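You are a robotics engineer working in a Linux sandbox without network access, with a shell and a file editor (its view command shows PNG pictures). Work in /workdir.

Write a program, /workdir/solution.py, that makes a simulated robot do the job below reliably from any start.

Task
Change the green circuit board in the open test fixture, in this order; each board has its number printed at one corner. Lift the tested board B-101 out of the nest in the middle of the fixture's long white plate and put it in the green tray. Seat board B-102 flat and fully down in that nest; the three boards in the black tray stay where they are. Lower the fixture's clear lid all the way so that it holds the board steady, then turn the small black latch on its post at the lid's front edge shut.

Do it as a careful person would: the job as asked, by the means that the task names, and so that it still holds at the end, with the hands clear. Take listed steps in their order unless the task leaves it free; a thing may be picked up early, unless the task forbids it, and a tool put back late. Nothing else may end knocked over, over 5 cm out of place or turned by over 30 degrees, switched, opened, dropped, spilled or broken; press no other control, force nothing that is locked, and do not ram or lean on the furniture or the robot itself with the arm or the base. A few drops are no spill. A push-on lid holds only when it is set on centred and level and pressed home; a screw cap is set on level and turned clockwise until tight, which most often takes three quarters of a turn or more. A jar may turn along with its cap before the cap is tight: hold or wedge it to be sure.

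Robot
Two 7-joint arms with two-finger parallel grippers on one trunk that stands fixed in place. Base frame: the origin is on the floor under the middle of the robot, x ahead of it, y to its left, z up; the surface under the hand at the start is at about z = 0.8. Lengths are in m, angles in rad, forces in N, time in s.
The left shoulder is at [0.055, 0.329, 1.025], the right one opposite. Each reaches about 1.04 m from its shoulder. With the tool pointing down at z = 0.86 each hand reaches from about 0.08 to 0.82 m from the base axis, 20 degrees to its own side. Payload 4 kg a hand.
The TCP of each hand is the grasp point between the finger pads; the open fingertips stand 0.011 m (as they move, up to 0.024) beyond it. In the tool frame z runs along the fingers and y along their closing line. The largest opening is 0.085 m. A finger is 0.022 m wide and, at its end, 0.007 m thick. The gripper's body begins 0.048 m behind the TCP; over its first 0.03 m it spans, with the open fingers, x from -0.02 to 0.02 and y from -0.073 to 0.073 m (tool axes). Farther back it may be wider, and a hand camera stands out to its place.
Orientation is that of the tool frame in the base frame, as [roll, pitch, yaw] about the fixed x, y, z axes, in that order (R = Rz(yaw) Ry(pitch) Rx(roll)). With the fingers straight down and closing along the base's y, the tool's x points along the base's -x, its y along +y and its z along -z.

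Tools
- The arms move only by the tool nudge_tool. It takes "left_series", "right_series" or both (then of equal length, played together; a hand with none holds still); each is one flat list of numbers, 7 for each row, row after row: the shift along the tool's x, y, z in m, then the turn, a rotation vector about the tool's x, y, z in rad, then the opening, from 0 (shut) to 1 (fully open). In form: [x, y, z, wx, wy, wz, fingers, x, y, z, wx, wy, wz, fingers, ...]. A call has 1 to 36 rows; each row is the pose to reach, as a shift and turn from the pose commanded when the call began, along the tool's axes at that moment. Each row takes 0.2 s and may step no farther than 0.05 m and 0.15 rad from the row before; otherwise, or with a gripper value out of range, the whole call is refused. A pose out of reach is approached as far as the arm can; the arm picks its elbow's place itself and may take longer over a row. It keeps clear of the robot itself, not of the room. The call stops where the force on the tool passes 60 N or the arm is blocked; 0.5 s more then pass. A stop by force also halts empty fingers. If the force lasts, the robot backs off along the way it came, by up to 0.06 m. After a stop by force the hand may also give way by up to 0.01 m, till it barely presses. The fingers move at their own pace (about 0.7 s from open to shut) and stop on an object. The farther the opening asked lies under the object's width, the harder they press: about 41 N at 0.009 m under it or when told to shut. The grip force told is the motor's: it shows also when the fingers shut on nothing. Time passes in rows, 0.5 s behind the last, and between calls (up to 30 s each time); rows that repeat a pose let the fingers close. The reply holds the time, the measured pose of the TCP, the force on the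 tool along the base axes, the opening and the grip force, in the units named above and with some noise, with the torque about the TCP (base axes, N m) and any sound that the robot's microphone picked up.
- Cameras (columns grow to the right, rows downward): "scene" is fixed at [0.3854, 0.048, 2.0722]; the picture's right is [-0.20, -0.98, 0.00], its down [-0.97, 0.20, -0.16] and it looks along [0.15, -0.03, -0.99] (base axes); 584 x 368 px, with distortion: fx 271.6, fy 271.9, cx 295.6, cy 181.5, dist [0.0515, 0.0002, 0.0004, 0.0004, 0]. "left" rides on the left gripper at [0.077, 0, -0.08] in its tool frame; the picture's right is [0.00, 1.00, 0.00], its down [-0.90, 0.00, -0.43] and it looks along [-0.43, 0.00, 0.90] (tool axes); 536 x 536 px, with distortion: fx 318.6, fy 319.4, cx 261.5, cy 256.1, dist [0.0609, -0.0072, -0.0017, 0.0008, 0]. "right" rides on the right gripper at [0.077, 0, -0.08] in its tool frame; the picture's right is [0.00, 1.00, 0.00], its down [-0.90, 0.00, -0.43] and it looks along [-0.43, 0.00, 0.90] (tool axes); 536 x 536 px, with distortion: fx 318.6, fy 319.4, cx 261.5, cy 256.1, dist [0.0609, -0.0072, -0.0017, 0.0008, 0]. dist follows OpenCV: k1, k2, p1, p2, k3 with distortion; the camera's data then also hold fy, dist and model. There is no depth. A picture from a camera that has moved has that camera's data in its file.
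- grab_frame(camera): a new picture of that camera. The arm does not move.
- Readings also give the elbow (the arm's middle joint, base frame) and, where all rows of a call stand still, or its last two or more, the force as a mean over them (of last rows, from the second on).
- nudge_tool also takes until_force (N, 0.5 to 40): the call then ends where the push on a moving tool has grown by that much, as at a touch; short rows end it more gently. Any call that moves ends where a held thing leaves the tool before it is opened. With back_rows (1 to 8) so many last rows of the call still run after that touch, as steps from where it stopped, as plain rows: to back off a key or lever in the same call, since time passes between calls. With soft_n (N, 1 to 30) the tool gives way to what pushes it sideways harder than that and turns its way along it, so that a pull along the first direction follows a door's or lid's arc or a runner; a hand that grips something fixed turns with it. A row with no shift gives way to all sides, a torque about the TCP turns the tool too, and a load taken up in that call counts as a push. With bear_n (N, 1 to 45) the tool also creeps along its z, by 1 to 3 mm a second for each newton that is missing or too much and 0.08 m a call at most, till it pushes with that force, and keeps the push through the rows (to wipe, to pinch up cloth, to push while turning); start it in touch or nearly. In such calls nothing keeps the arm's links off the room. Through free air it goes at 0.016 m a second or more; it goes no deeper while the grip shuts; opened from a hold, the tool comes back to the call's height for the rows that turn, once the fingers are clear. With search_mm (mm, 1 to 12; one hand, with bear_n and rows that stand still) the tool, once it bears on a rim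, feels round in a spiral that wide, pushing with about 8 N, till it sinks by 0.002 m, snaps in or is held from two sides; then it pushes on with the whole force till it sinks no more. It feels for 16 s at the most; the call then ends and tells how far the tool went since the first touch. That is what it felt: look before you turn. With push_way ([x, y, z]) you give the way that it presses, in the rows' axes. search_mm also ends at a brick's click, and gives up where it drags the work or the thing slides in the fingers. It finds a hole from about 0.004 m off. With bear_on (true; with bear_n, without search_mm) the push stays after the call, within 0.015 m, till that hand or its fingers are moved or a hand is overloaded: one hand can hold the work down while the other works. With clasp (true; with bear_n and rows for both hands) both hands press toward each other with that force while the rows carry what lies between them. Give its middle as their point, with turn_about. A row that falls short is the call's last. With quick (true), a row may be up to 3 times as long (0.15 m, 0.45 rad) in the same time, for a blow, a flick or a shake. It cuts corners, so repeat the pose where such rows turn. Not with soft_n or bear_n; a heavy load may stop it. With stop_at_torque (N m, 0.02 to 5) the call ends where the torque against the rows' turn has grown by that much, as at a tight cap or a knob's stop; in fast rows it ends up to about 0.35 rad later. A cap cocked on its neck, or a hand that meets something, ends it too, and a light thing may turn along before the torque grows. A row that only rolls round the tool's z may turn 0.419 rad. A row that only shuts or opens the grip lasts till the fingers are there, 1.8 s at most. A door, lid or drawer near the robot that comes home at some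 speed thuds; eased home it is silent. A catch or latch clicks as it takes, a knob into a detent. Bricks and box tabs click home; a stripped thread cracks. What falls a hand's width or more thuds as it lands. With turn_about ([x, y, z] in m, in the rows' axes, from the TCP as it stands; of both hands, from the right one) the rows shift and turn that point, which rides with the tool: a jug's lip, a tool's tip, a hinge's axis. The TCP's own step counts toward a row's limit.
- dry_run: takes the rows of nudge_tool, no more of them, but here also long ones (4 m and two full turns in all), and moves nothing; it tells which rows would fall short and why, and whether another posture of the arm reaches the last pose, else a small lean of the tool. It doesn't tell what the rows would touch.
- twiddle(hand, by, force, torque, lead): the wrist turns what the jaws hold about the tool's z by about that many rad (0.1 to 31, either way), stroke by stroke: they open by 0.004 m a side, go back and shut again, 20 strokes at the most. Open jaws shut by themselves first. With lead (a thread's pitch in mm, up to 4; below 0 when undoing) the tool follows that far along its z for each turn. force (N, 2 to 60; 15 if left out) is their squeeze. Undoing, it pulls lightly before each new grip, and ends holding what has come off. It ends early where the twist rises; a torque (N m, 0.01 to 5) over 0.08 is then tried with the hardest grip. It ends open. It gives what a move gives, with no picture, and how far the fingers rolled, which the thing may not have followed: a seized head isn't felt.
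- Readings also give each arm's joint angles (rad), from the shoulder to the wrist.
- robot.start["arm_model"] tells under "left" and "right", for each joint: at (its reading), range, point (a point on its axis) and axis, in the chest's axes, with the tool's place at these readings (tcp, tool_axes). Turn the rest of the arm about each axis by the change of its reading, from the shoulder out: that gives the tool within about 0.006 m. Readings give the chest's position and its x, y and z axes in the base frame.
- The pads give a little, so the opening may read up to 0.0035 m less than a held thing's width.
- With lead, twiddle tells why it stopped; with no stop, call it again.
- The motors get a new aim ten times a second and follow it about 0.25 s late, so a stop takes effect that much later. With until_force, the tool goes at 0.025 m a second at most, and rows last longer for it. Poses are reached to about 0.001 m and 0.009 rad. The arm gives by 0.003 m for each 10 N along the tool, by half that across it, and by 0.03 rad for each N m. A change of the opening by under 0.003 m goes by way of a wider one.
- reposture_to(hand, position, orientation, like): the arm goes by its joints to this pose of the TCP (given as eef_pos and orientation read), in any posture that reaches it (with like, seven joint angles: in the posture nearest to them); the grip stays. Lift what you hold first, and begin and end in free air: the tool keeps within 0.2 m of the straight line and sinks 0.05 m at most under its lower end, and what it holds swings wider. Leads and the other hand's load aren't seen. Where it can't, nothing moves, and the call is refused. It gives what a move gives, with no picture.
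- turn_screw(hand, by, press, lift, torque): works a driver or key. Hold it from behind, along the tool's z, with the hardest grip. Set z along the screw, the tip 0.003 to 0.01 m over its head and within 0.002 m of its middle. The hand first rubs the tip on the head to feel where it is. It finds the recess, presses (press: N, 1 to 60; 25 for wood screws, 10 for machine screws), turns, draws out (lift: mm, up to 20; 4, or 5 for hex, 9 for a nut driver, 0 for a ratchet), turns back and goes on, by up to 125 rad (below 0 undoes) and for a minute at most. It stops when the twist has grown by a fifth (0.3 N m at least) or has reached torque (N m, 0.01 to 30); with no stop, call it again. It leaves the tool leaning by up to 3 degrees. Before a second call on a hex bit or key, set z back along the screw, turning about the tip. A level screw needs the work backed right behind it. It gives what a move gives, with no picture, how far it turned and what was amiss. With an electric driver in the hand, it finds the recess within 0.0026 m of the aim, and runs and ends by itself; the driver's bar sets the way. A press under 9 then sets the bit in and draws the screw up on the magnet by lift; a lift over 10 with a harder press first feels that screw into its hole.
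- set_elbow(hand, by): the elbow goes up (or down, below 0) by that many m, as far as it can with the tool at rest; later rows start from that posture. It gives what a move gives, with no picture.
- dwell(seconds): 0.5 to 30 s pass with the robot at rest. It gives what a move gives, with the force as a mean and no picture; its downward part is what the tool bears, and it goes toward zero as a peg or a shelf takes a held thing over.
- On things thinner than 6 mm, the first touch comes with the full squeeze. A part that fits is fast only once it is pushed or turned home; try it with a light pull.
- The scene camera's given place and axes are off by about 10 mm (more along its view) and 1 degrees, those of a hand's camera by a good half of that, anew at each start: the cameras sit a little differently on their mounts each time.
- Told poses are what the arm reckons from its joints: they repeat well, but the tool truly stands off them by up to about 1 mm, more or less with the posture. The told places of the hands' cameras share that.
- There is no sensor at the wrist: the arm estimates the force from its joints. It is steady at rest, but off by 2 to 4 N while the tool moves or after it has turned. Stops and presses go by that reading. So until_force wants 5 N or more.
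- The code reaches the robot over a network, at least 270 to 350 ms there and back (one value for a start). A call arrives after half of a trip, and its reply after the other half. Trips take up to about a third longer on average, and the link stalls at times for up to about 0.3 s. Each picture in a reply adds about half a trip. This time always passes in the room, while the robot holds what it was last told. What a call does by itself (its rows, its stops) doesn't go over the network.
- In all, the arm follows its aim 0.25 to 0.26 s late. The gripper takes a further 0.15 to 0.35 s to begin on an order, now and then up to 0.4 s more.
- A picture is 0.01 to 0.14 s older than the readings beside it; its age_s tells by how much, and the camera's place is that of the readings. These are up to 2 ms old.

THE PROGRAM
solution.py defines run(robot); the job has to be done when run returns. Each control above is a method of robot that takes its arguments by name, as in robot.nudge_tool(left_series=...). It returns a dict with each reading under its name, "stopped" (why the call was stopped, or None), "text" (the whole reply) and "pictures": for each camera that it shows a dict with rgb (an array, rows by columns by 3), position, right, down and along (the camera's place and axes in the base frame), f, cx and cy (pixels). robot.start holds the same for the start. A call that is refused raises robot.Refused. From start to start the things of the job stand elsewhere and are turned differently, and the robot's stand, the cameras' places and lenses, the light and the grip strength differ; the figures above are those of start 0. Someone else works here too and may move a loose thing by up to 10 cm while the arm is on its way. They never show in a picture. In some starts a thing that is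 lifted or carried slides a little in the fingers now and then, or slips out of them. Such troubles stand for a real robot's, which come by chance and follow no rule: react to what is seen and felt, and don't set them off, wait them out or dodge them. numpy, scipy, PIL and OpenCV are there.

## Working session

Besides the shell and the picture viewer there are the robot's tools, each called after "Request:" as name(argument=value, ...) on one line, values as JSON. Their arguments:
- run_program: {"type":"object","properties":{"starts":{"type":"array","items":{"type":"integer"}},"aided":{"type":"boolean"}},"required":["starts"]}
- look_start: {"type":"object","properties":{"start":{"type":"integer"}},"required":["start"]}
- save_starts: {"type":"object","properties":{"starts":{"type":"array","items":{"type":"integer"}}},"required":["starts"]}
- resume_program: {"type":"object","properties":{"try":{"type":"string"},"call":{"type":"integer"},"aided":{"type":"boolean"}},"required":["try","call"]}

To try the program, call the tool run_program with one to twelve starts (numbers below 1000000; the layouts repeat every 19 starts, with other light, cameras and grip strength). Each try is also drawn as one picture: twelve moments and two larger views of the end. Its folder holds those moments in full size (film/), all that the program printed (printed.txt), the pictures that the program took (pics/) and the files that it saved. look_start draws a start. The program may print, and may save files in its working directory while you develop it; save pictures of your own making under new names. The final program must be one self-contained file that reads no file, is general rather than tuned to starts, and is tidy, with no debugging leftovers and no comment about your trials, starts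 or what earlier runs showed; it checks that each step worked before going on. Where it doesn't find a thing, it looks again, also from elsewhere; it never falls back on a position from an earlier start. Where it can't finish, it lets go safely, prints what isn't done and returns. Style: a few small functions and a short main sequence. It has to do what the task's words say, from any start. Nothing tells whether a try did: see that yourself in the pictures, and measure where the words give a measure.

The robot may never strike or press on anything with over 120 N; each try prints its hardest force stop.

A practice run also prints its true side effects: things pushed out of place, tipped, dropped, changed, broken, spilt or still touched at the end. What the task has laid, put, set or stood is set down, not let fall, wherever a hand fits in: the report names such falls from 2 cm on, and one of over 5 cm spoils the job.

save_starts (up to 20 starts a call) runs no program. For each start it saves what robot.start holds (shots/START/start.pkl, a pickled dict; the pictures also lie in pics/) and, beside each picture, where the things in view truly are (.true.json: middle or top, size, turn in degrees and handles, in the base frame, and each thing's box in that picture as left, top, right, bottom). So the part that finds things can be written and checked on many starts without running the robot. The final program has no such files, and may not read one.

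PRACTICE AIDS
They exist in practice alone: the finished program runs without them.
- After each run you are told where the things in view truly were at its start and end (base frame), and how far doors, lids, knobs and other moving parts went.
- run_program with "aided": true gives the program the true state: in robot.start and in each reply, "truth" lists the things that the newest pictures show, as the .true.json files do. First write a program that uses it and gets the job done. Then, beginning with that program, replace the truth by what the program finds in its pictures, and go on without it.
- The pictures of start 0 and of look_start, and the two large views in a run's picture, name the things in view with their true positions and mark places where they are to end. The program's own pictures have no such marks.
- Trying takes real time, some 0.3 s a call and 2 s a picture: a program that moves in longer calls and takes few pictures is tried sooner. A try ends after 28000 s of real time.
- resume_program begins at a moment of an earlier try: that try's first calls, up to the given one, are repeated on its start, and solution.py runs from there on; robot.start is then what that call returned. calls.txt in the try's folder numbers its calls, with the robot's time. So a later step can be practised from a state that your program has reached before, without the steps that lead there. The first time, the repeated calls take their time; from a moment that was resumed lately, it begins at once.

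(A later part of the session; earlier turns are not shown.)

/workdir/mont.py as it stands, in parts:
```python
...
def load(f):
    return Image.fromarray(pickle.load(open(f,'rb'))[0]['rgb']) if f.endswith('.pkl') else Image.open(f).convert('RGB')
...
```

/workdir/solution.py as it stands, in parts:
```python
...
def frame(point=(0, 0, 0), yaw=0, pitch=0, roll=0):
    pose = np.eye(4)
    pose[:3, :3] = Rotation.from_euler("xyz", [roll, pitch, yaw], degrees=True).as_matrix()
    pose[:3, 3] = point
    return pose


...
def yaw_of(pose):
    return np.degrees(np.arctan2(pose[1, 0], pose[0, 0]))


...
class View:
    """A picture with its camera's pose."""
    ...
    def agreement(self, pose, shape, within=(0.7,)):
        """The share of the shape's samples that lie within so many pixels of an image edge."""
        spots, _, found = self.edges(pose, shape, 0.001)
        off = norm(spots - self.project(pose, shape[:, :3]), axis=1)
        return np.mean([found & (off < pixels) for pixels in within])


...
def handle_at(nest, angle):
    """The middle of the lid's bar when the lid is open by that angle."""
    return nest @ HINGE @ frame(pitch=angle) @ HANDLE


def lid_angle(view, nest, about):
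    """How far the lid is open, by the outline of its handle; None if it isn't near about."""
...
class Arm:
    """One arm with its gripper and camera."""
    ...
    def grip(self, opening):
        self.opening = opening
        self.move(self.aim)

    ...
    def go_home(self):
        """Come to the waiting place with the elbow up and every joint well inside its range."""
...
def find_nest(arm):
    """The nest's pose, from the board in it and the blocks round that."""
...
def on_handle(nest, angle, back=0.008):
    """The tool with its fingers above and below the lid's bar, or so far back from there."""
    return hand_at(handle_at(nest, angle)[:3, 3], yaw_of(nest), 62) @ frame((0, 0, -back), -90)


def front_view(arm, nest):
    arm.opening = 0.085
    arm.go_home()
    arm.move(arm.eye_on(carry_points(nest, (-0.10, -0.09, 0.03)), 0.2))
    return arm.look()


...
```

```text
truly, parts that move: acrylic fixture lid turns from 0 (shut) to 72 (open) degrees: 72 at the start, -0 to 72 on the way, -0 at the end; lid latch turns from 0 (shut) to 90 (open) degrees: 90 at the start, -0 to 90 on the way, -0 at the end; tray-side clamp lever turns from 0 (shut) to 58 (open) degrees: -0 at the start, -0 to -0 on the way, -0 at the end; sprung pressure fingers slides from 0 (shut) to 3 (open) mm: -0 at the start, -0 to 1.4 on the way, 1.4 at the end; tray-side clamp arm turns from 0 (shut) to 90 (open) degrees: 0 at the start, 0 to 0 on the way, 0 at the end; console-side clamp arm turns from 0 (shut) to 90 (open) degrees: 0 at the start, 0 to 0 on the way, 0 at the end; console-side clamp lever turns from 0 (shut) to 58 (open) degrees: -0 at the start, -0 to -0 on the way, -0 at the end; air cylinder barrel turns from 0 (shut) to -40 (open) degrees: -34.5 at the start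, -34.5 to 0 on the way, 0 at the end
Done.

start 45: the program ran to its end; ended at 297 s after 166 calls; force stops 0; side effects: none; picture: runs/027_start45/film.png
truly, at the start (base frame, m): circuit board middle [0.742, 0.127, 0.909], turned 90.0 degrees; green tray top [0.289, -0.247, 0.803], turned -85.0 degrees; circuit board middle [0.246, 0.099, 0.809], turned 85.0 degrees; board nest top [0.742, 0.127, 0.9], turned 90.0 degrees; acrylic fixture lid middle [0.889, 0.119, 1.099], turned to 72.0 degrees (shut 0.0, open 72.0); lid latch middle [0.627, -0.016, 0.936], turned to 90.0 degrees (shut 0.0, open 90.0); module cover middle [0.548, 0.299, 0.979], turned 90.0 degrees; electronics module middle [0.54, 0.299, 0.971], turned 90.0 degrees; pass tray middle [0.289, -0.247, 0.811], turned -85.0 degrees; circuit board middle [0.474, -0.435, 0.813], turned 87.0 degrees; module cover middle [0.52, 0.435, 0.818], turned 93.0 degrees; grey case cover middle [0.5, -0.235, 0.806], turned 94.0 degrees; programming plug middle [0.45, 0.545, 0.847], turned 90.0 degrees; electronics module middle [0.512, 0.435, 0.81], turned 93.0 degrees; circuit board middle [0.567, -0.435, 0.813], turned 93.0 degrees; board tray middle [0.52, -0.495, 0.811], turned 90.0 degrees
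truly, at the end (base frame, m): circuit board middle [0.288, -0.248, 0.813], turned 96.0 degrees; green tray top [0.289, -0.247, 0.803], turned -85.0 degrees; circuit board middle [0.742, 0.126, 0.909], turned 90.0 degrees; board nest top [0.742, 0.127, 0.9], turned 90.0 degrees; acrylic fixture lid middle [0.751, 0.119, 0.931], turned to -0.0 degrees (shut 0.0, open 72.0); lid latch middle [0.627, -0.015, 0.936], turned to -0.0 degrees (shut 0.0, open 90.0); module cover middle [0.548, 0.299, 0.979], turned 90.0 degrees; electronics module middle [0.54, 0.299, 0.971], turned 90.0 degrees; console-side clamp lever middle [0.73, 0.393, 0.955], turned to -0.0 degrees (shut 0.0, open 58.0); console-side clamp arm middle [0.73, 0.373, 0.915], turned to 0.0 degrees (shut 0.0, open 90.0); tray-side clamp lever middle [0.76, -0.165, 0.955], turned to -0.0 degrees (shut 0.0, open 58.0); circuit board middle [0.567, -0.435, 0.813], turned 93.0 degrees; circuit board middle [0.474, -0.435, 0.813], turned 87.0 degrees; programming lead middle [0.572, 0.473, 0.813]; sprung pressure fingers middle [0.741, 0.117, 0.919], slid to 0.0014 (shut 0.0, open 0.003); grey case cover middle [0.5, -0.235, 0.806], turned 94.0 degrees
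truly, parts that move: acrylic fixture lid turns from 0 (shut) to 72 (open) degrees: 72 at the start, -0 to 72 on the way, -0 at the end; lid latch turns from 0 (shut) to 90 (open) degrees: 90 at the start, -0 to 90 on the way, -0 at the end; tray-side clamp lever turns from 0 (shut) to 58 (open) degrees: -0 at the start, -0 to -0 on the way, -0 at the end; tray-side clamp arm turns from 0 (shut) to 90 (open) degrees: 0 at the start, 0 to 0 on the way, 0 at the end; sprung pressure fingers slides from 0 (shut) to 3 (open) mm: -0 at the start, -0 to 1.4 on the way, 1.4 at the end; console-side clamp lever turns from 0 (shut) to 58 (open) degrees: -0 at the start, -0 to -0 on the way, -0 at the end; console-side clamp arm turns from 0 (shut) to 90 (open) degrees: 0 at the start, 0 to 0 on the way, 0 at the end; air cylinder barrel turns from 0 (shut) to -40 (open) degrees: -34.5 at the start, -34.5 to 0 on the way, 0 at the end
Done.

start 46: the program ran to its end; ended at 264 s after 140 calls; force stops 0; side effects: none; picture: runs/027_start46/film.png
truly, at the start (base frame, m): circuit board middle [0.742, 0.177, 0.909], turned 90.0 degrees; green tray top [0.222, 0.039, 0.803], turned 79.0 degrees; circuit board middle [0.218, 0.201, 0.809], turned -43.0 degrees; board nest top [0.742, 0.177, 0.9], turned 90.0 degrees; acrylic fixture lid middle [0.889, 0.169, 1.099], turned to 72.0 degrees (shut 0.0, open 72.0); lid latch middle [0.627, 0.034, 0.936], turned to 90.0 degrees (shut 0.0, open 90.0); module cover middle [0.548, 0.349, 0.979], turned 90.0 degrees; electronics module middle [0.54, 0.349, 0.971], turned 90.0 degrees; circuit board middle [0.474, -0.385, 0.813], turned 87.0 degrees; board tray middle [0.52, -0.445, 0.811], turned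 90.0 degrees; module cover middle [0.52, 0.485, 0.818], turned 93.0 degrees; circuit board middle [0.567, -0.385, 0.813], turned 93.0 degrees; grey case cover middle [0.5, -0.185, 0.806], turned 94.0 degrees; electronics module middle [0.512, 0.485, 0.81], turned 93.0 degrees; module cover middle [0.505, 0.135, 0.818], turned 86.0 degrees; programming plug middle [0.45, 0.595, 0.847], turned 90.0 degrees
truly, at the end (base frame, m): circuit board middle [0.223, 0.039, 0.813], turned 171.0 degrees; green tray top [0.222, 0.039, 0.803], turned 79.0 degrees; circuit board middle [0.743, 0.178, 0.909], turned 90.0 degrees; board nest top [0.742, 0.177, 0.9], turned 90.0 degrees; acrylic fixture lid middle [0.751, 0.169, 0.931], turned to -0.0 degrees (shut 0.0, open 72.0); lid latch middle [0.627, 0.035, 0.936], turned to -0.0 degrees (shut 0.0, open 90.0); module cover middle [0.548, 0.349, 0.979], turned 90.0 degrees; electronics module middle [0.54, 0.349, 0.971], turned 90.0 degrees; console-side clamp lever middle [0.73, 0.443, 0.955], turned to -0.0 degrees (shut 0.0, open 58.0); console-side clamp arm middle [0.73, 0.423, 0.915], turned to 0.0 degrees (shut 0.0, open 90.0); module cover middle [0.52, 0.485, 0.818], turned 93.0 degrees; circuit board middle [0.567, -0.385, 0.813], turned 93.0 degrees; electronics module middle [0.512, 0.485, 0.81], turned 93.0 degrees; circuit board middle [0.474, -0.385, 0.813], turned 87.0 degrees; programming lead middle [0.572, 0.523, 0.813]; board tray middle [0.52, -0.445, 0.811], turned 90.0 degrees
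truly, parts that move: acrylic fixture lid turns from 0 (shut) to 72 (open) degrees: 72 at the start, -0 to 72 on the way, -0 at the end; lid latch turns from 0 (shut) to 90 (open) degrees: 90 at the start, -0 to 90 on the way, -0 at the end; tray-side clamp lever turns from 0 (shut) to 58 (open) degrees: -0 at the start, -0 to -0 on the way, -0 at the end; sprung pressure fingers slides from 0 (shut) to 3 (open) mm: -0 at the start, -0 to 1.4 on the way, 1.4 at the end; tray-side clamp arm turns from 0 (shut) to 90 (open) degrees: 0 at the start, 0 to 0 on the way, 0 at the end; console-side clamp arm turns from 0 (shut) to 90 (open) degrees: 0 at the start, 0 to 0 on the way, 0 at the end; console-side clamp lever turns from 0 (shut) to 58 (open) degrees: -0 at the start, -0 to -0 on the way, -0 at the end; air cylinder barrel turns from 0 (shut) to -40 (open) degrees: -34.5 at the start, -34.5 to 0 on the way, 0 at the end
Done.

start 47: the program ran to its end; ended at 270 s after 147 calls; force stops 0; side effects: none; picture: runs/027_start47/film.png
truly, at the start (base frame, m): circuit board middle [0.742, 0.177, 0.909], turned 90.0 degrees; green tray top [0.29, -0.318, 0.803], turned -118.0 degrees; circuit board middle [0.26, 0.152, 0.809], turned -138.0 degrees; board nest top [0.742, 0.177, 0.9], turned 90.0 degrees; acrylic fixture lid middle [0.889, 0.169, 1.099], turned to 72.0 degrees (shut 0.0, open 72.0); lid latch middle [0.627, 0.034, 0.936], turned to 90.0 degrees (shut 0.0, open 90.0); module cover middle [0.548, 0.349, 0.979], turned 90.0 degrees; electronics module middle [0.54, 0.349, 0.971], turned 90.0 degrees; pass tray middle [0.29, -0.318, 0.811], turned -118.0 degrees; circuit board middle [0.474, -0.385, 0.813], turned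 87.0 degrees; board tray middle [0.52, -0.445, 0.811], turned 90.0 degrees; module cover middle [0.52, 0.485, 0.818], turned 93.0 degrees; grey case cover middle [0.5, -0.185, 0.806], turned 94.0 degrees; circuit board middle [0.567, -0.385, 0.813], turned 93.0 degrees; electronics module middle [0.512, 0.485, 0.81], turned 93.0 degrees; module cover middle [0.505, 0.135, 0.818], turned 86.0 degrees
truly, at the end (base frame, m): circuit board middle [0.291, -0.322, 0.813], turned 66.0 degrees; green tray top [0.29, -0.318, 0.803], turned -118.0 degrees; circuit board middle [0.743, 0.178, 0.909], turned 90.0 degrees; board nest top [0.742, 0.177, 0.9], turned 90.0 degrees; acrylic fixture lid middle [0.751, 0.169, 0.931], turned to -0.0 degrees (shut 0.0, open 72.0); lid latch middle [0.627, 0.035, 0.936], turned to -0.0 degrees (shut 0.0, open 90.0); module cover middle [0.548, 0.349, 0.979], turned 90.0 degrees; electronics module middle [0.54, 0.349, 0.971], turned 90.0 degrees; console-side clamp lever middle [0.73, 0.443, 0.955], turned to -0.0 degrees (shut 0.0, open 58.0); console-side clamp arm middle [0.73, 0.423, 0.915], turned to 0.0 degrees (shut 0.0, open 90.0); module cover middle [0.52, 0.485, 0.818], turned 93.0 degrees; circuit board middle [0.567, -0.385, 0.813], turned 93.0 degrees; electronics module middle [0.512, 0.485, 0.81], turned 93.0 degrees; circuit board middle [0.474, -0.385, 0.813], turned 87.0 degrees; programming lead middle [0.572, 0.523, 0.813]; board tray middle [0.52, -0.445, 0.811], turned 90.0 degrees
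truly, parts that move: acrylic fixture lid turns from 0 (shut) to 72 (open) degrees: 72 at the start, -0 to 72 on the way, -0 at the end; lid latch turns from 0 (shut) to 90 (open) degrees: 90 at the start, -0 to 90 on the way, -0 at the end; tray-side clamp lever turns from 0 (shut) to 58 (open) degrees: -0 at the start, -0 to -0 on the way, -0 at the end; sprung pressure fingers slides from 0 (shut) to 3 (open) mm: -0 at the start, -0 to 1.4 on the way, 1.4 at the end; tray-side clamp arm turns from 0 (shut) to 90 (open) degrees: 0 at the start, 0 to 0 on the way, 0 at the end; console-side clamp arm turns from 0 (shut) to 90 (open) degrees: 0 at the start, 0 to 0 on the way, 0 at the end; console-side clamp lever turns from 0 (shut) to 58 (open) degrees: -0 at the start, -0 to -0 on the way, -0 at the end; air cylinder barrel turns from 0 (shut) to -40 (open) degrees: -34.5 at the start, -34.5 to 0 on the way, 0 at the end
Done.

start 48: the program ran to its end; ended at 253 s after 137 calls; force stops 0; side effects: none; picture: runs/027_start48/film.png
truly, at the start (base frame, m): circuit board middle [0.742, 0.077, 0.909], turned 90.0 degrees; green tray top [0.3, -0.3, 0.803], turned 28.0 degrees; circuit board middle [0.33, 0.087, 0.809], turned 107.0 degrees; board nest top [0.742, 0.077, 0.9], turned 90.0 degrees; acrylic fixture lid middle [0.889, 0.069, 1.099], turned to 72.0 degrees (shut 0.0, open 72.0); lid latch middle [0.627, -0.066, 0.936], turned to 90.0 degrees (shut 0.0, open 90.0); module cover middle [0.548, 0.249, 0.979], turned 90.0 degrees; electronics module middle [0.54, 0.249, 0.971], turned 90.0 degrees; pass tray middle [0.3, -0.3, 0.811], turned 28.0 degrees; programming plug middle [0.45, 0.495, 0.847], turned 90.0 degrees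; module cover middle [0.52, 0.385, 0.818], turned 93.0 degrees; grey case cover middle [0.5, -0.285, 0.806], turned 94.0 degrees; electronics module middle [0.512, 0.385, 0.81], turned 93.0 degrees; circuit board middle [0.474, -0.485, 0.813], turned 87.0 degrees; flash button middle [0.452, 0.548, 0.835], slid to -0.0 (shut 0.0, open 0.004); programming lead middle [0.572, 0.423, 0.813]
truly, at the end (base frame, m): circuit board middle [0.3, -0.301, 0.813], turned 30.0 degrees; green tray top [0.3, -0.3, 0.803], turned 28.0 degrees; circuit board middle [0.743, 0.077, 0.909], turned 90.0 degrees; board nest top [0.742, 0.077, 0.9], turned 90.0 degrees; acrylic fixture lid middle [0.751, 0.069, 0.931], turned to -0.0 degrees (shut 0.0, open 72.0); lid latch middle [0.627, -0.065, 0.936], turned to -0.0 degrees (shut 0.0, open 90.0); module cover middle [0.548, 0.249, 0.979], turned 90.0 degrees; electronics module middle [0.54, 0.249, 0.971], turned 90.0 degrees; console-side clamp lever middle [0.73, 0.343, 0.955], turned to -0.0 degrees (shut 0.0, open 58.0); tray-side clamp lever middle [0.76, -0.215, 0.955], turned to -0.0 degrees (shut 0.0, open 58.0); module cover middle [0.52, 0.385, 0.818], turned 93.0 degrees; tray-side clamp arm middle [0.76, -0.194, 0.915], turned to 0.0 degrees (shut 0.0, open 90.0); grey case cover middle [0.5, -0.285, 0.806], turned 94.0 degrees; programming lead middle [0.572, 0.423, 0.813]; circuit board middle [0.567, -0.485, 0.813], turned 93.0 degrees; sprung pressure fingers middle [0.741, 0.067, 0.919], slid to 0.0014 (shut 0.0, open 0.003)
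truly, parts that move: acrylic fixture lid turns from 0 (shut) to 72 (open) degrees: 72 at the start, -0 to 72 on the way, -0 at the end; lid latch turns from 0 (shut) to 90 (open) degrees: 90 at the start, -0 to 90 on the way, -0 at the end; flash button slides from 0 (shut) to 4 (open) mm: -0 at the start, -0 to -0 on the way, -0 at the end; tray-side clamp lever turns from 0 (shut) to 58 (open) degrees: -0 at the start, -0 to -0 on the way, -0 at the end; tray-side clamp arm turns from 0 (shut) to 90 (open) degrees: 0 at the start, 0 to 0 on the way, 0 at the end; sprung pressure fingers slides from 0 (shut) to 3 (open) mm: -0 at the start, -0 to 1.4 on the way, 1.4 at the end; console-side clamp lever turns from 0 (shut) to 58 (open) degrees: -0 at the start, -0 to -0 on the way, -0 at the end; console-side clamp arm turns from 0 (shut) to 90 (open) degrees: 0 at the start, 0 to 0 on the way, 0 at the end
Done.

start 49: the program ran to its end; ended at 256 s after 138 calls; force stops 0; side effects: none; picture: runs/027_start49/film.png
truly, at the start (base frame, m): circuit board middle [0.742, 0.127, 0.909], turned 90.0 degrees; green tray top [0.265, -0.139, 0.803], turned -60.0 degrees; circuit board middle [0.255, 0.095, 0.809], turned 104.0 degrees; board nest top [0.742, 0.127, 0.9], turned 90.0 degrees; acrylic fixture lid middle [0.889, 0.119, 1.099], turned to 72.0 degrees (shut 0.0, open 72.0); lid latch middle [0.627, -0.016, 0.936], turned to 90.0 degrees (shut 0.0, open 90.0); module cover middle [0.548, 0.299, 0.979], turned 90.0 degrees; electronics module middle [0.54, 0.299, 0.971], turned 90.0 degrees; circuit board middle [0.474, -0.435, 0.813], turned 87.0 degrees; module cover middle [0.52, 0.435, 0.818], turned 93.0 degrees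; grey case cover middle [0.5, -0.235, 0.806], turned 94.0 degrees; programming plug middle [0.45, 0.545, 0.847], turned 90.0 degrees; electronics module middle [0.512, 0.435, 0.81], turned 93.0 degrees; circuit board middle [0.567, -0.435, 0.813], turned 93.0 degrees; board tray middle [0.52, -0.495, 0.811], turned 90.0 degrees; pass tray middle [0.265, -0.139, 0.811], turned -60.0 degrees
truly, at the end (base frame, m): circuit board middle [0.264, -0.139, 0.813], turned 30.0 degrees; green tray top [0.265, -0.139, 0.803], turned -60.0 degrees; circuit board middle [0.743, 0.127, 0.909], turned 90.0 degrees; board nest top [0.742, 0.127, 0.9], turned 90.0 degrees; acrylic fixture lid middle [0.751, 0.119, 0.931], turned to -0.0 degrees (shut 0.0, open 72.0); lid latch middle [0.627, -0.015, 0.936], turned to -0.0 degrees (shut 0.0, open 90.0); module cover middle [0.548, 0.299, 0.979], turned 90.0 degrees; electronics module middle [0.54, 0.299, 0.971], turned 90.0 degrees; tray-side clamp lever middle [0.76, -0.165, 0.955], turned to -0.0 degrees (shut 0.0, open 58.0); module cover middle [0.52, 0.435, 0.818], turned 93.0 degrees; circuit board middle [0.567, -0.435, 0.813], turned 93.0 degrees; programming lead middle [0.572, 0.473, 0.813]; circuit board middle [0.474, -0.435, 0.813], turned 87.0 degrees; sprung pressure fingers middle [0.741, 0.117, 0.919], slid to 0.0014 (shut 0.0, open 0.003); grey case cover middle [0.5, -0.235, 0.806], turned 94.0 degrees; tray-side clamp arm middle [0.76, -0.144, 0.915], turned to 0.0 degrees (shut 0.0, open 90.0)
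truly, parts that move: acrylic fixture lid turns from 0 (shut) to 72 (open) degrees: 72 at the start, -0 to 72 on the way, -0 at the end; lid latch turns from 0 (shut) to 90 (open) degrees: 90 at the start, -0 to 90 on the way, -0 at the end; tray-side clamp lever turns from 0 (shut) to 58 (open) degrees: -0 at the start, -0 to -0 on the way, -0 at the end; tray-side clamp arm turns from 0 (shut) to 90 (open) degrees: 0 at the start, 0 to 0 on the way, 0 at the end; sprung pressure fingers slides from 0 (shut) to 3 (open) mm: -0 at the start, -0 to 1.4 on the way, 1.4 at the end; console-side clamp lever turns from 0 (shut) to 58 (open) degrees: -0 at the start, -0 to -0 on the way, -0 at the end; console-side clamp arm turns from 0 (shut) to 90 (open) degrees: 0 at the start, 0 to 0 on the way, 0 at the end
Done.
```

View /workdir/runs/027_start40/film.png

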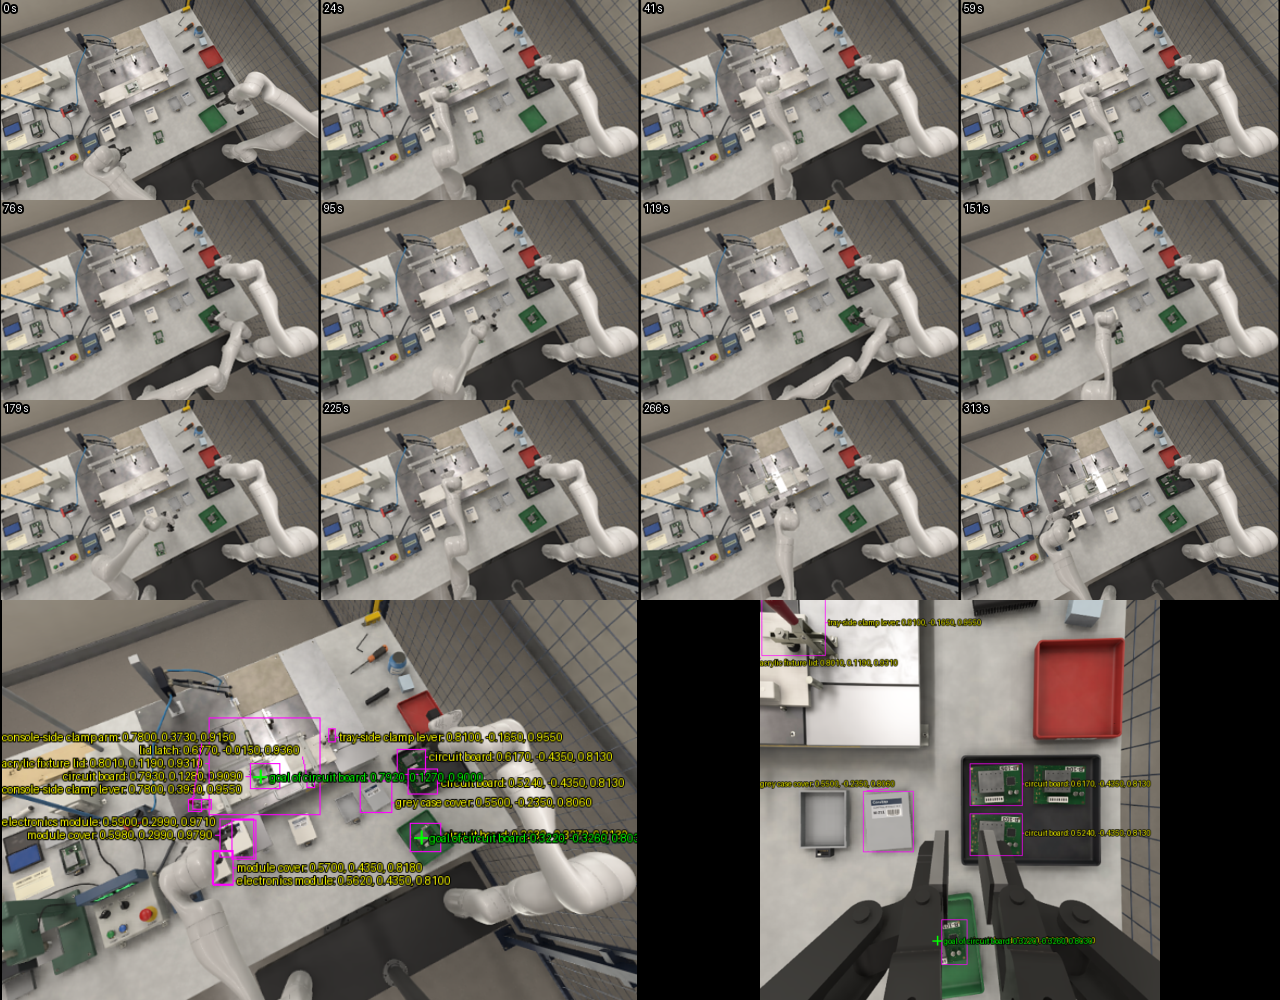

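```bash
cd /workdir && ls runs/027_start40 && head -c 1500 runs/027_start40/calls.txt && for s in 38 39 40 41 42 43 44 45 46 47 48 49; do echo "$s: $(grep -c -i 'left the tool' runs/027_start$s/calls.txt) $(wc -l < runs/027_start$s/calls.txt)"; done
```

```text
calls.txt
film
film.png
pics
printed.txt
solution.py
1 0.2 s grab_frame
2 0.7 s grab_frame
3 1.9 s nudge_tool
4 10.1 s reposture_to
5 11.1 s nudge_tool
6 18.4 s reposture_to
7 19.5 s nudge_tool
8 19.8 s grab_frame
9 23.4 s nudge_tool
10 23.7 s grab_frame
11 26.5 s nudge_tool
12 26.8 s grab_frame
13 30.0 s nudge_tool
14 30.4 s grab_frame
15 32.8 s nudge_tool
16 33.2 s grab_frame
17 35.2 s nudge_tool
18 35.5 s grab_frame
19 37.0 s nudge_tool
20 37.3 s grab_frame
21 37.9 s grab_frame
22 38.4 s dry_run
23 40.6 s nudge_tool
24 41.0 s grab_frame
25 41.8 s dry_run
26 43.8 s nudge_tool
27 44.1 s grab_frame
28 44.7 s dry_run
29 46.7 s nudge_tool
30 47.2 s grab_frame
31 49.1 s nudge_tool
32 50.5 s nudge_tool
33 52.0 s nudge_tool
34 53.8 s nudge_tool
35 55.7 s nudge_tool
36 57.8 s nudge_tool
37 58.1 s grab_frame
38 58.6 s grab_frame
39 59.2 s dry_run
40 64.9 s nudge_tool
41 67.1 s nudge_tool
42 67.4 s grab_frame
43 68.1 s dry_run
44 69.6 s nudge_tool
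45 69.9 s grab_frame
46 70.6 s grab_frame
47 72.7 s nudge_tool
48 74.2 s nudge_tool
49 75.6 s nudge_tool
50 76.0 s grab_frame
51 77.6 s nudge_tool
52 80.1 s nudge_tool
53 80.5 s grab_frame
54 82.2 s nudge_tool
55 83.6 s nudge_tool
56 83.9 s dry_run
57 84.3 s dry_run
58 84.6 s dry_run
59 84.9 s dry_run
60 85.4 s dry_run
61 85.8 s dry_run
62 86.1 s dry_run
63 86.5 s dry_run
64 86.8 s dry_run
65 87.2 s dry_run
66 87.5 s dry_run
67 87.8 s dry_run
68 88.2 s dry_run
69 88.5 s dry_run
70 88.9 s dry_run
71 95.1 s nudge_tool
72 100.7 s nudge_tool
73 103.2 s nudge_tool
74 103.5 s grab_frame
75 104.6 s 38: 0 129
39: 0 133
40: 0 179
41: 0 166
42: 0 132
43: 0 141
44: 0 166
45: 0 166
46: 0 140
47: 0 147
48: 0 137
49: 0 138
```

```bash
cd /workdir && ls runs/027_start40/pics | head -8; cat runs/027_start40/pics/$(ls runs/027_start40/pics | grep json | sed -n 5p) | head -c 600; echo; cat > seq.py <<'EOF'
import sys,glob,re
for d in sorted(glob.glob(f'runs/{sys.argv[1]}_start*'), key=lambda s:int(s.split('start')[1])):
    s=''.join({'grab_frame':'g','nudge_tool':'n','dry_run':'','reposture_to':'R'}.get(l.split()[3],'?') for l in open(d+'/calls.txt'))
    print(d.split('start')[1], len(glob.glob(d+'/pics/*scene.png')), s)
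EOF
python seq.py 027; cat mont.py
```

```text
000_left.json
000_left.png
000_right.json
000_right.png
000_scene.json
000_scene.png
001_left.json
001_left.png
{"position": [0.2968, -0.3361, 1.2093], "right": [-0.0007, 1.0, 0.0026], "down": [0.902, -0.0005, 0.4315], "along": [0.4316, 0.0026, -0.902], "f": 318.6, "cx": 261.5, "cy": 256.1, "fy": 319.4, "dist": [0.0609, -0.0072, -0.0017, 0.0008, 0], "model": "radial", "age_s": 0.035}
38 2 ggnRnRngngngngngngnggngngngnnnnggnngnggnngnngnnngngngngngngnnnnngngnngnngnnngngnRnngnnnnnnnnRngnRngnnnnnnnnnnRnRngn
39 2 ggnRnRngngngngngngnggngngngnnnnggnngnggnngnngnnngngngngnngngnnnnnngnngnngnngnnngngnRnngnnnnnnnnRngnRngnnnnnnnnnnnRnRngn
40 2 ggnRnRngngngngngngnggngngngnnnnnnggnngnggnnngnngnnnnngnnngnnngnngnngngnngnngngnnnnngnngngnnngnnngngnRnngnnnnnnnnRngnRngnnnnnnnnnRnRngn
41 2 ggnRnRngngngngngngnggngngngnnnnnggnngnggnngnngnnngngngngnngngnnnnngnnngnngngnnnngnngnnngnngnnngngnRnngnnnnnnnnRngnRnngnnnnnnRngnRngnnnnnnnnnnnRnRngn
42 2 ggnRnRngngngngngngnggngngngnnnnggnngnggngnngnnnngnngngnngngngnnnnngngnnngnngnnngngnRnngnnnnnnnnRngnRngnnnnnnnnnnRnRngn
43 2 ggnRnRngngngngngngnggngngngnnnnnggnnngnggnngnngnnnngnngngnngnngngnnnnngnnngnnngnnngnnngngnRnngnnnnnnnnRngnRngnnnnnnnnnnRnRngn
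44 3 ggnRnRngngngngngngnggngngngnnnnnggnngnggnngnngnnnngnngngnngngnnngnnnnnggnngngnngnnnngnngngnnnngnngnnngnngnnngngnRnngnnnnnnnnRngnRngnnnnnnnnnnnRnRngn
45 3 ggnRnRngngngngngngnggngngngnnnnnnggnngnggnngnngnnngngngngngnngnnnnggnngnngnngnnnngnngngnnnngnngnnngnngnnngngnRnngnnnnnnnnRngnRngnnnnnnnnnnRnRngn
46 2 ggnRnRngngngngngngnggngngngnnnnggnngnggnnngnngnnnngnngngnngnngngnnnnnngnnngnngnngnnngngnRnngnnnnnnnnRngnRngnnnnnnnnnnnRnRngn
47 2 ggnRnRngngngngngngnggngngngnnnnnnggnngngnggnnngnngnnngngnRngngnngngnnnnnngnnngnnngnngnnngngnRnngnnnnnnnnRngnRngnnnnnnnnnnnRnRngn
48 2 ggnRnRngngngngngngnggngngngnnnnnnggnngnggnngnngnnnngnngngnngngngnnnngngnnngnngnnngngnRnngnnnnnnnnRngnRngnnnnnnnnnRnRngn
49 2 ggnRnRngngngngngngnggngngngnnnnnggnngnggnnngnnnngnnnngnngngnngngngnnnnngngnnngnngnnngngnRnngnnnnnnnnRngnRngnnnnnnnnnnnRnRngn
import sys,pickle
from PIL import Image, ImageDraw
def load(f):
    return Image.fromarray(pickle.load(open(f,'rb'))[0]['rgb']) if f.endswith('.pkl') else Image.open(f).convert('RGB')
out,cols,sc=sys.argv[1],int(sys.argv[2]),float(sys.argv[3]); fs=sys.argv[4:]
ims=[load(f) for f in fs]
W=int(max(i.width for i in ims)*sc);H=int(max(i.height for i in ims)*sc)
m=Image.new('RGB',(W*cols,H*((len(ims)+cols-1)//cols)))
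for k,(i,f) in enumerate(zip(ims,fs)):
    i=i.resize((int(i.width*sc),int(i.height*sc)),Image.LANCZOS); ImageDraw.Draw(i).text((3,3),'/'.join(f.split('/')[-3:])[-40:],fill=(255,0,255))
    m.paste(i,((k%cols)*W,(k//cols)*H))
m.save(out)
```

```bash
cd /workdir && ls runs/027_start41/pics/*left.png | tail -34 | tr '\n' ' '; python mont.py /tmp/m41.png 7 0.4 $(ls runs/027_start41/pics/*left.png | tail -28); sed -n '120,166p' runs/027_start41/calls.txt | tr '\n' ';'
```

```text
runs/027_start41/pics/022_left.png runs/027_start41/pics/025_left.png runs/027_start41/pics/026_left.png runs/027_start41/pics/029_left.png runs/027_start41/pics/033_left.png runs/027_start41/pics/036_left.png runs/027_start41/pics/044_left.png runs/027_start41/pics/050_left.png runs/027_start41/pics/054_left.png runs/027_start41/pics/055_left.png runs/027_start41/pics/058_left.png runs/027_start41/pics/062_left.png runs/027_start41/pics/069_left.png runs/027_start41/pics/073_left.png runs/027_start41/pics/076_left.png runs/027_start41/pics/080_left.png runs/027_start41/pics/085_left.png runs/027_start41/pics/089_left.png runs/027_start41/pics/096_left.png runs/027_start41/pics/103_left.png runs/027_start41/pics/108_left.png runs/027_start41/pics/111_left.png runs/027_start41/pics/117_left.png runs/027_start41/pics/122_left.png runs/027_start41/pics/127_left.png runs/027_start41/pics/130_left.png runs/027_start41/pics/136_left.png runs/027_start41/pics/139_left.png runs/027_start41/pics/145_left.png runs/027_start41/pics/158_left.png runs/027_start41/pics/164_left.png runs/027_start41/pics/175_left.png runs/027_start41/pics/179_left.png runs/027_start41/pics/197_left.png 120 208.7 s grab_frame;121 211.2 s nudge_tool;122 213.7 s nudge_tool;123 215.1 s nudge_tool;124 220.5 s nudge_tool;125 223.9 s nudge_tool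;126 225.3 s nudge_tool;127 227.3 s nudge_tool;128 229.0 s nudge_tool;129 235.3 s reposture_to;130 236.9 s nudge_tool;131 237.3 s grab_frame;132 239.5 s nudge_tool;133 240.9 s reposture_to;134 246.7 s nudge_tool;135 247.9 s nudge_tool;136 248.3 s grab_frame;137 250.2 s nudge_tool;138 252.7 s nudge_tool;139 254.1 s nudge_tool;140 255.6 s nudge_tool;141 257.5 s nudge_tool;142 259.1 s nudge_tool;143 264.1 s reposture_to;144 265.6 s nudge_tool;145 265.9 s grab_frame;146 267.7 s nudge_tool;147 269.1 s reposture_to;148 270.6 s nudge_tool;149 270.9 s grab_frame;150 274.9 s nudge_tool;151 278.9 s nudge_tool;152 280.4 s nudge_tool;153 281.8 s nudge_tool;154 283.2 s nudge_tool;155 285.4 s nudge_tool;156 286.9 s nudge_tool;157 292.3 s nudge_tool;158 293.8 s nudge_tool;159 295.7 s nudge_tool;160 297.2 s nudge_tool;161 300.8 s reposture_to;162 302.6 s nudge_tool;163 305.8 s reposture_to;164 307.2 s nudge_tool;165 307.5 s grab_frame;166 310.7 s nudge_tool;
```

View /tmp/m41.png

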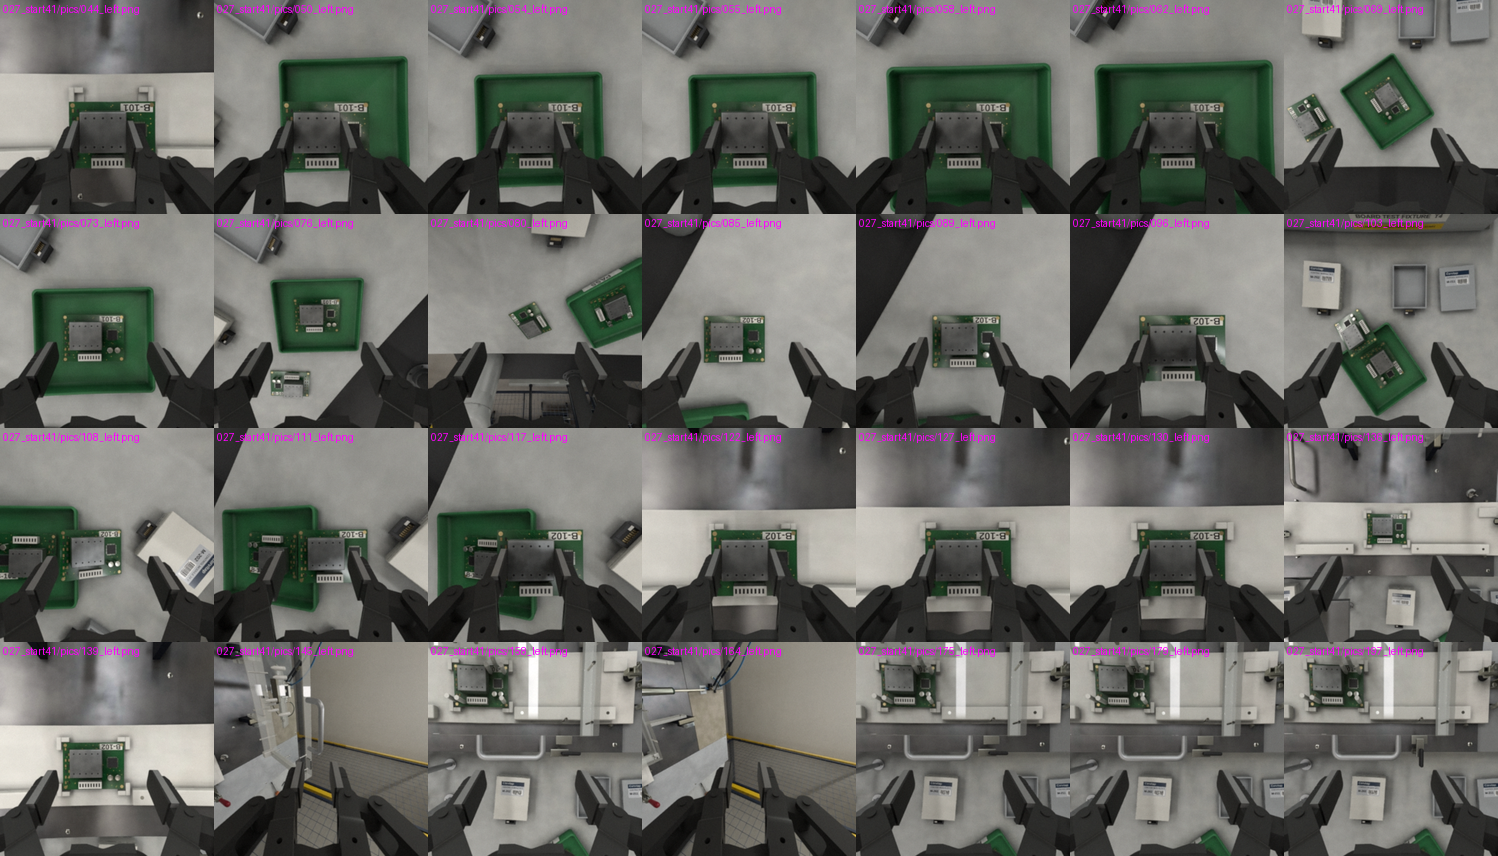

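```bash
cd /workdir && cat > replay.py <<'EOF'
import sys,glob,json,importlib,numpy as np
from PIL import Image
import solution as S
def pic(f):
    d=json.load(open(f[:-4]+'.json')); d['rgb']=np.array(Image.open(f).convert('RGB')); return d
class Fake:
    def __init__(s,files): s.files=list(files); s.mount=np.eye(4)
    def move(s,*a,**k): return True
    def eye_on(s,*a,**k): return np.eye(4)
    def look(s): return S.View(pic(s.files.pop(0)),s.mount)
def setup(d):
    fs=sorted(glob.glob(d+'/pics/*left.png'))[2:]
    arm=Fake(fs); nest=S.find_nest(arm); return arm,nest
def lid_scores(view,nest,about):
    rods = ([(0, y, 0, 0, 1, 0) for y in np.linspace(-0.038, 0.038, 16)]
            + [(x, y, 0, 1, 0, 0) for x in np.linspace(0.012, 0.03, 6) for y in (-0.05, 0.05)])
    points, along = np.hsplit(np.array(rods), 2)
    scores={}
    for angle in np.arange(max(-2, about - 15), about + 15, 0.25):
        handle = S.handle_at(nest, angle)
        side = np.cross(along, points - (S.inv(handle) @ view.camera)[:3, 3])
        side *= 0.0048 / S.norm(side, axis=1, keepdims=True)
        outline = np.vstack([np.c_[points + sign * side, along, np.zeros(len(rods))] for sign in (1, -1)])
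        scores[angle] = view.agreement(handle, outline, (1, 2, 3))
    return scores
if __name__=='__main__':
    d=sys.argv[1]; arm,nest=setup(d); print(nest[:3,3],S.yaw_of(nest))
    for a in sys.argv[2:]:
        n,about=a.split(':')
        v=S.View(pic(f'{d}/pics/{n}_left.png'),arm.mount)
        sc=lid_scores(v,nest,float(about)); b=max(sc,key=sc.get)
        print(n,b,round(sc[b],3),' '.join(f'{k:g}:{x:.2f}' for k,x in sc.items() if abs(k-b)<3 or abs(k)<1))
EOF
python replay.py runs/027_start41 145:70 158:0 164:70 175:0 179:0 197:0; python mont.py /tmp/m41.png 3 1 runs/027_start41/pics/{158,164,175}_left.png
```

```text
[0.74244393 0.17775858 0.90127804] -0.294629058206491
145 72.0 0.869 69.25:0.42 69.5:0.41 69.75:0.29 70:0.17 70.25:0.23 70.5:0.21 70.75:0.27 71:0.32 71.25:0.51 71.5:0.62 71.75:0.69 72:0.87 72.25:0.82 72.5:0.48 72.75:0.36 73:0.38 73.25:0.40 73.5:0.35 73.75:0.43 74:0.49 74.25:0.41 74.5:0.40 74.75:0.42
158 2.25 0.625 -0.75:0.58 -0.5:0.56 -0.25:0.57 0:0.61 0.25:0.61 0.5:0.61 0.75:0.55 1:0.52 1.25:0.50 1.5:0.55 1.75:0.57 2:0.59 2.25:0.62 2.5:0.60 2.75:0.55 3:0.58 3.25:0.54 3.5:0.54 3.75:0.53 4:0.53 4.25:0.55 4.5:0.55 4.75:0.54 5:0.54
164 64.0 0.554 61.25:0.09 61.5:0.08 61.75:0.36 62:0.22 62.25:0.29 62.5:0.39 62.75:0.20 63:0.35 63.25:0.23 63.5:0.17 63.75:0.49 64:0.55 64.25:0.51 64.5:0.46 64.75:0.32 65:0.50 65.25:0.32 65.5:0.26 65.75:0.29 66:0.45 66.25:0.43 66.5:0.27 66.75:0.26
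175 0.25 0.667 -2:0.33 -1.75:0.36 -1.5:0.40 -1.25:0.49 -1:0.56 -0.75:0.55 -0.5:0.59 -0.25:0.64 0:0.65 0.25:0.67 0.5:0.65 0.75:0.63 1:0.54 1.25:0.54 1.5:0.54 1.75:0.60 2:0.62 2.25:0.63 2.5:0.64 2.75:0.55 3:0.50
179 0.25 0.607 -2:0.36 -1.75:0.37 -1.5:0.43 -1.25:0.44 -1:0.47 -0.75:0.51 -0.5:0.48 -0.25:0.57 0:0.60 0.25:0.61 0.5:0.60 0.75:0.51 1:0.50 1.25:0.53 1.5:0.54 1.75:0.59 2:0.57 2.25:0.58 2.5:0.56 2.75:0.52 3:0.51
197 0.0 0.583 -2:0.33 -1.75:0.35 -1.5:0.36 -1.25:0.40 -1:0.43 -0.75:0.46 -0.5:0.47 -0.25:0.58 0:0.58 0.25:0.55 0.5:0.54 0.75:0.52 1:0.46 1.25:0.45 1.5:0.49 1.75:0.51 2:0.55 2.25:0.56 2.5:0.51 2.75:0.48
```

View /tmp/m41.png

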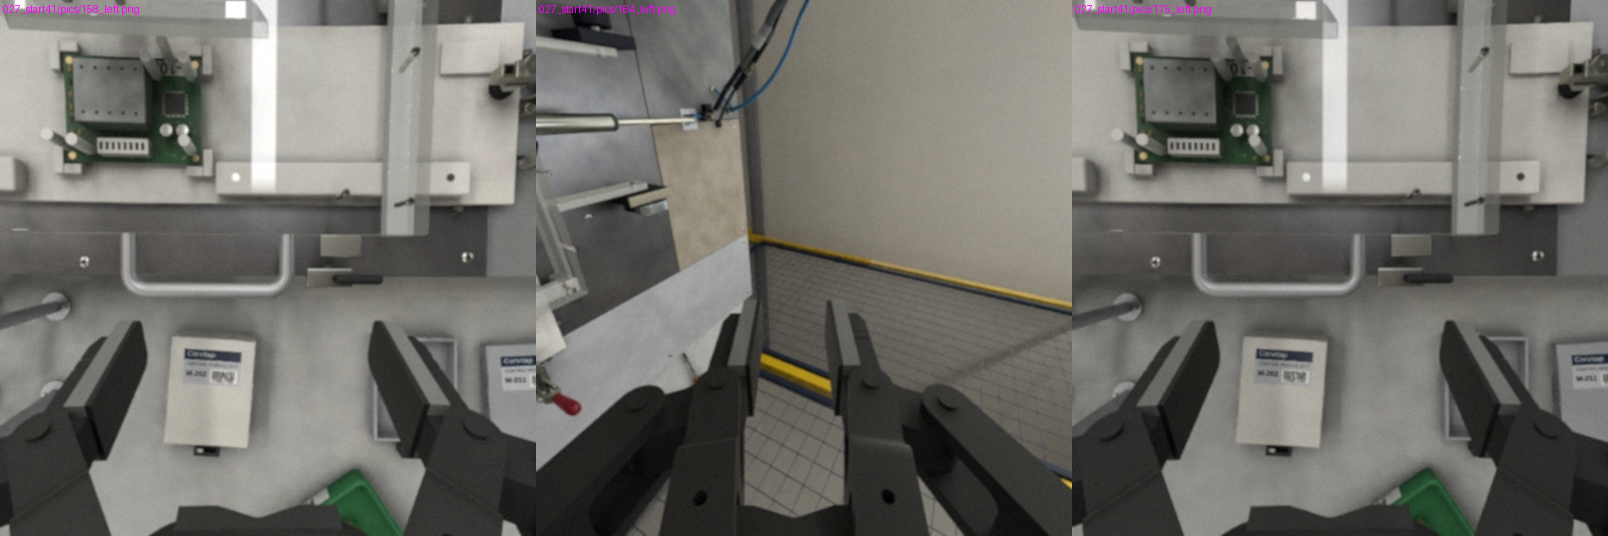

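```bash
cd /workdir && cp solution.py final_027.py && cat > src/d_lidviews.py <<'EOF'


def run(robot):
    import pickle
    left, right = Arm(robot, "left"), Arm(robot, "right")
    right.go_home()
    left.go_home()
    nest = find_nest(left)
    arm = left
    data = []
    def shot(about, true):
        ok = arm.move(on_handle(nest, about, 0.13))
        v = arm.look()
        data.append((about, true, ok, v.picture))
        return v
    arm.opening = 0.026
    arm.go_home()
    for about in (0, 20, 40, 55, 70):
        v = shot(about, 72)
    angle = lid_angle(v, nest, 70)
    arm.move(on_handle(nest, angle, 0.05))
    arm.move(on_handle(nest, angle), until_force=10)
    arm.grip(0.007)
    arc = [on_handle(nest, a) for a in np.linspace(angle, 4, 24)[1:]]
    if 0.008 < arm.gap < 0.013 and arm.move(*arc):
        arm.move(on_handle(nest, -0.6), step=0.002, until_force=12)
    print(angle, arm.gap, (inv(on_handle(nest, 0)) @ arm.pose)[:3, 3].round(4), (arm.pose - on_handle(nest, 0))[:3, 3].round(4))
    arm.grip(0.026)
    arm.move(arm.pose @ frame((0, 0, -0.055)))
    for about in (0, 20, 40, 55, 70):
        shot(about, 0)
    data.append(("top", 0, True, front_view(arm, nest).picture))
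    pickle.dump((nest, arm.mount, data), open("lid.pkl", "wb"))
EOF
cat src/d_lidviews.py >> solution.py
```

```text
(no output)
```

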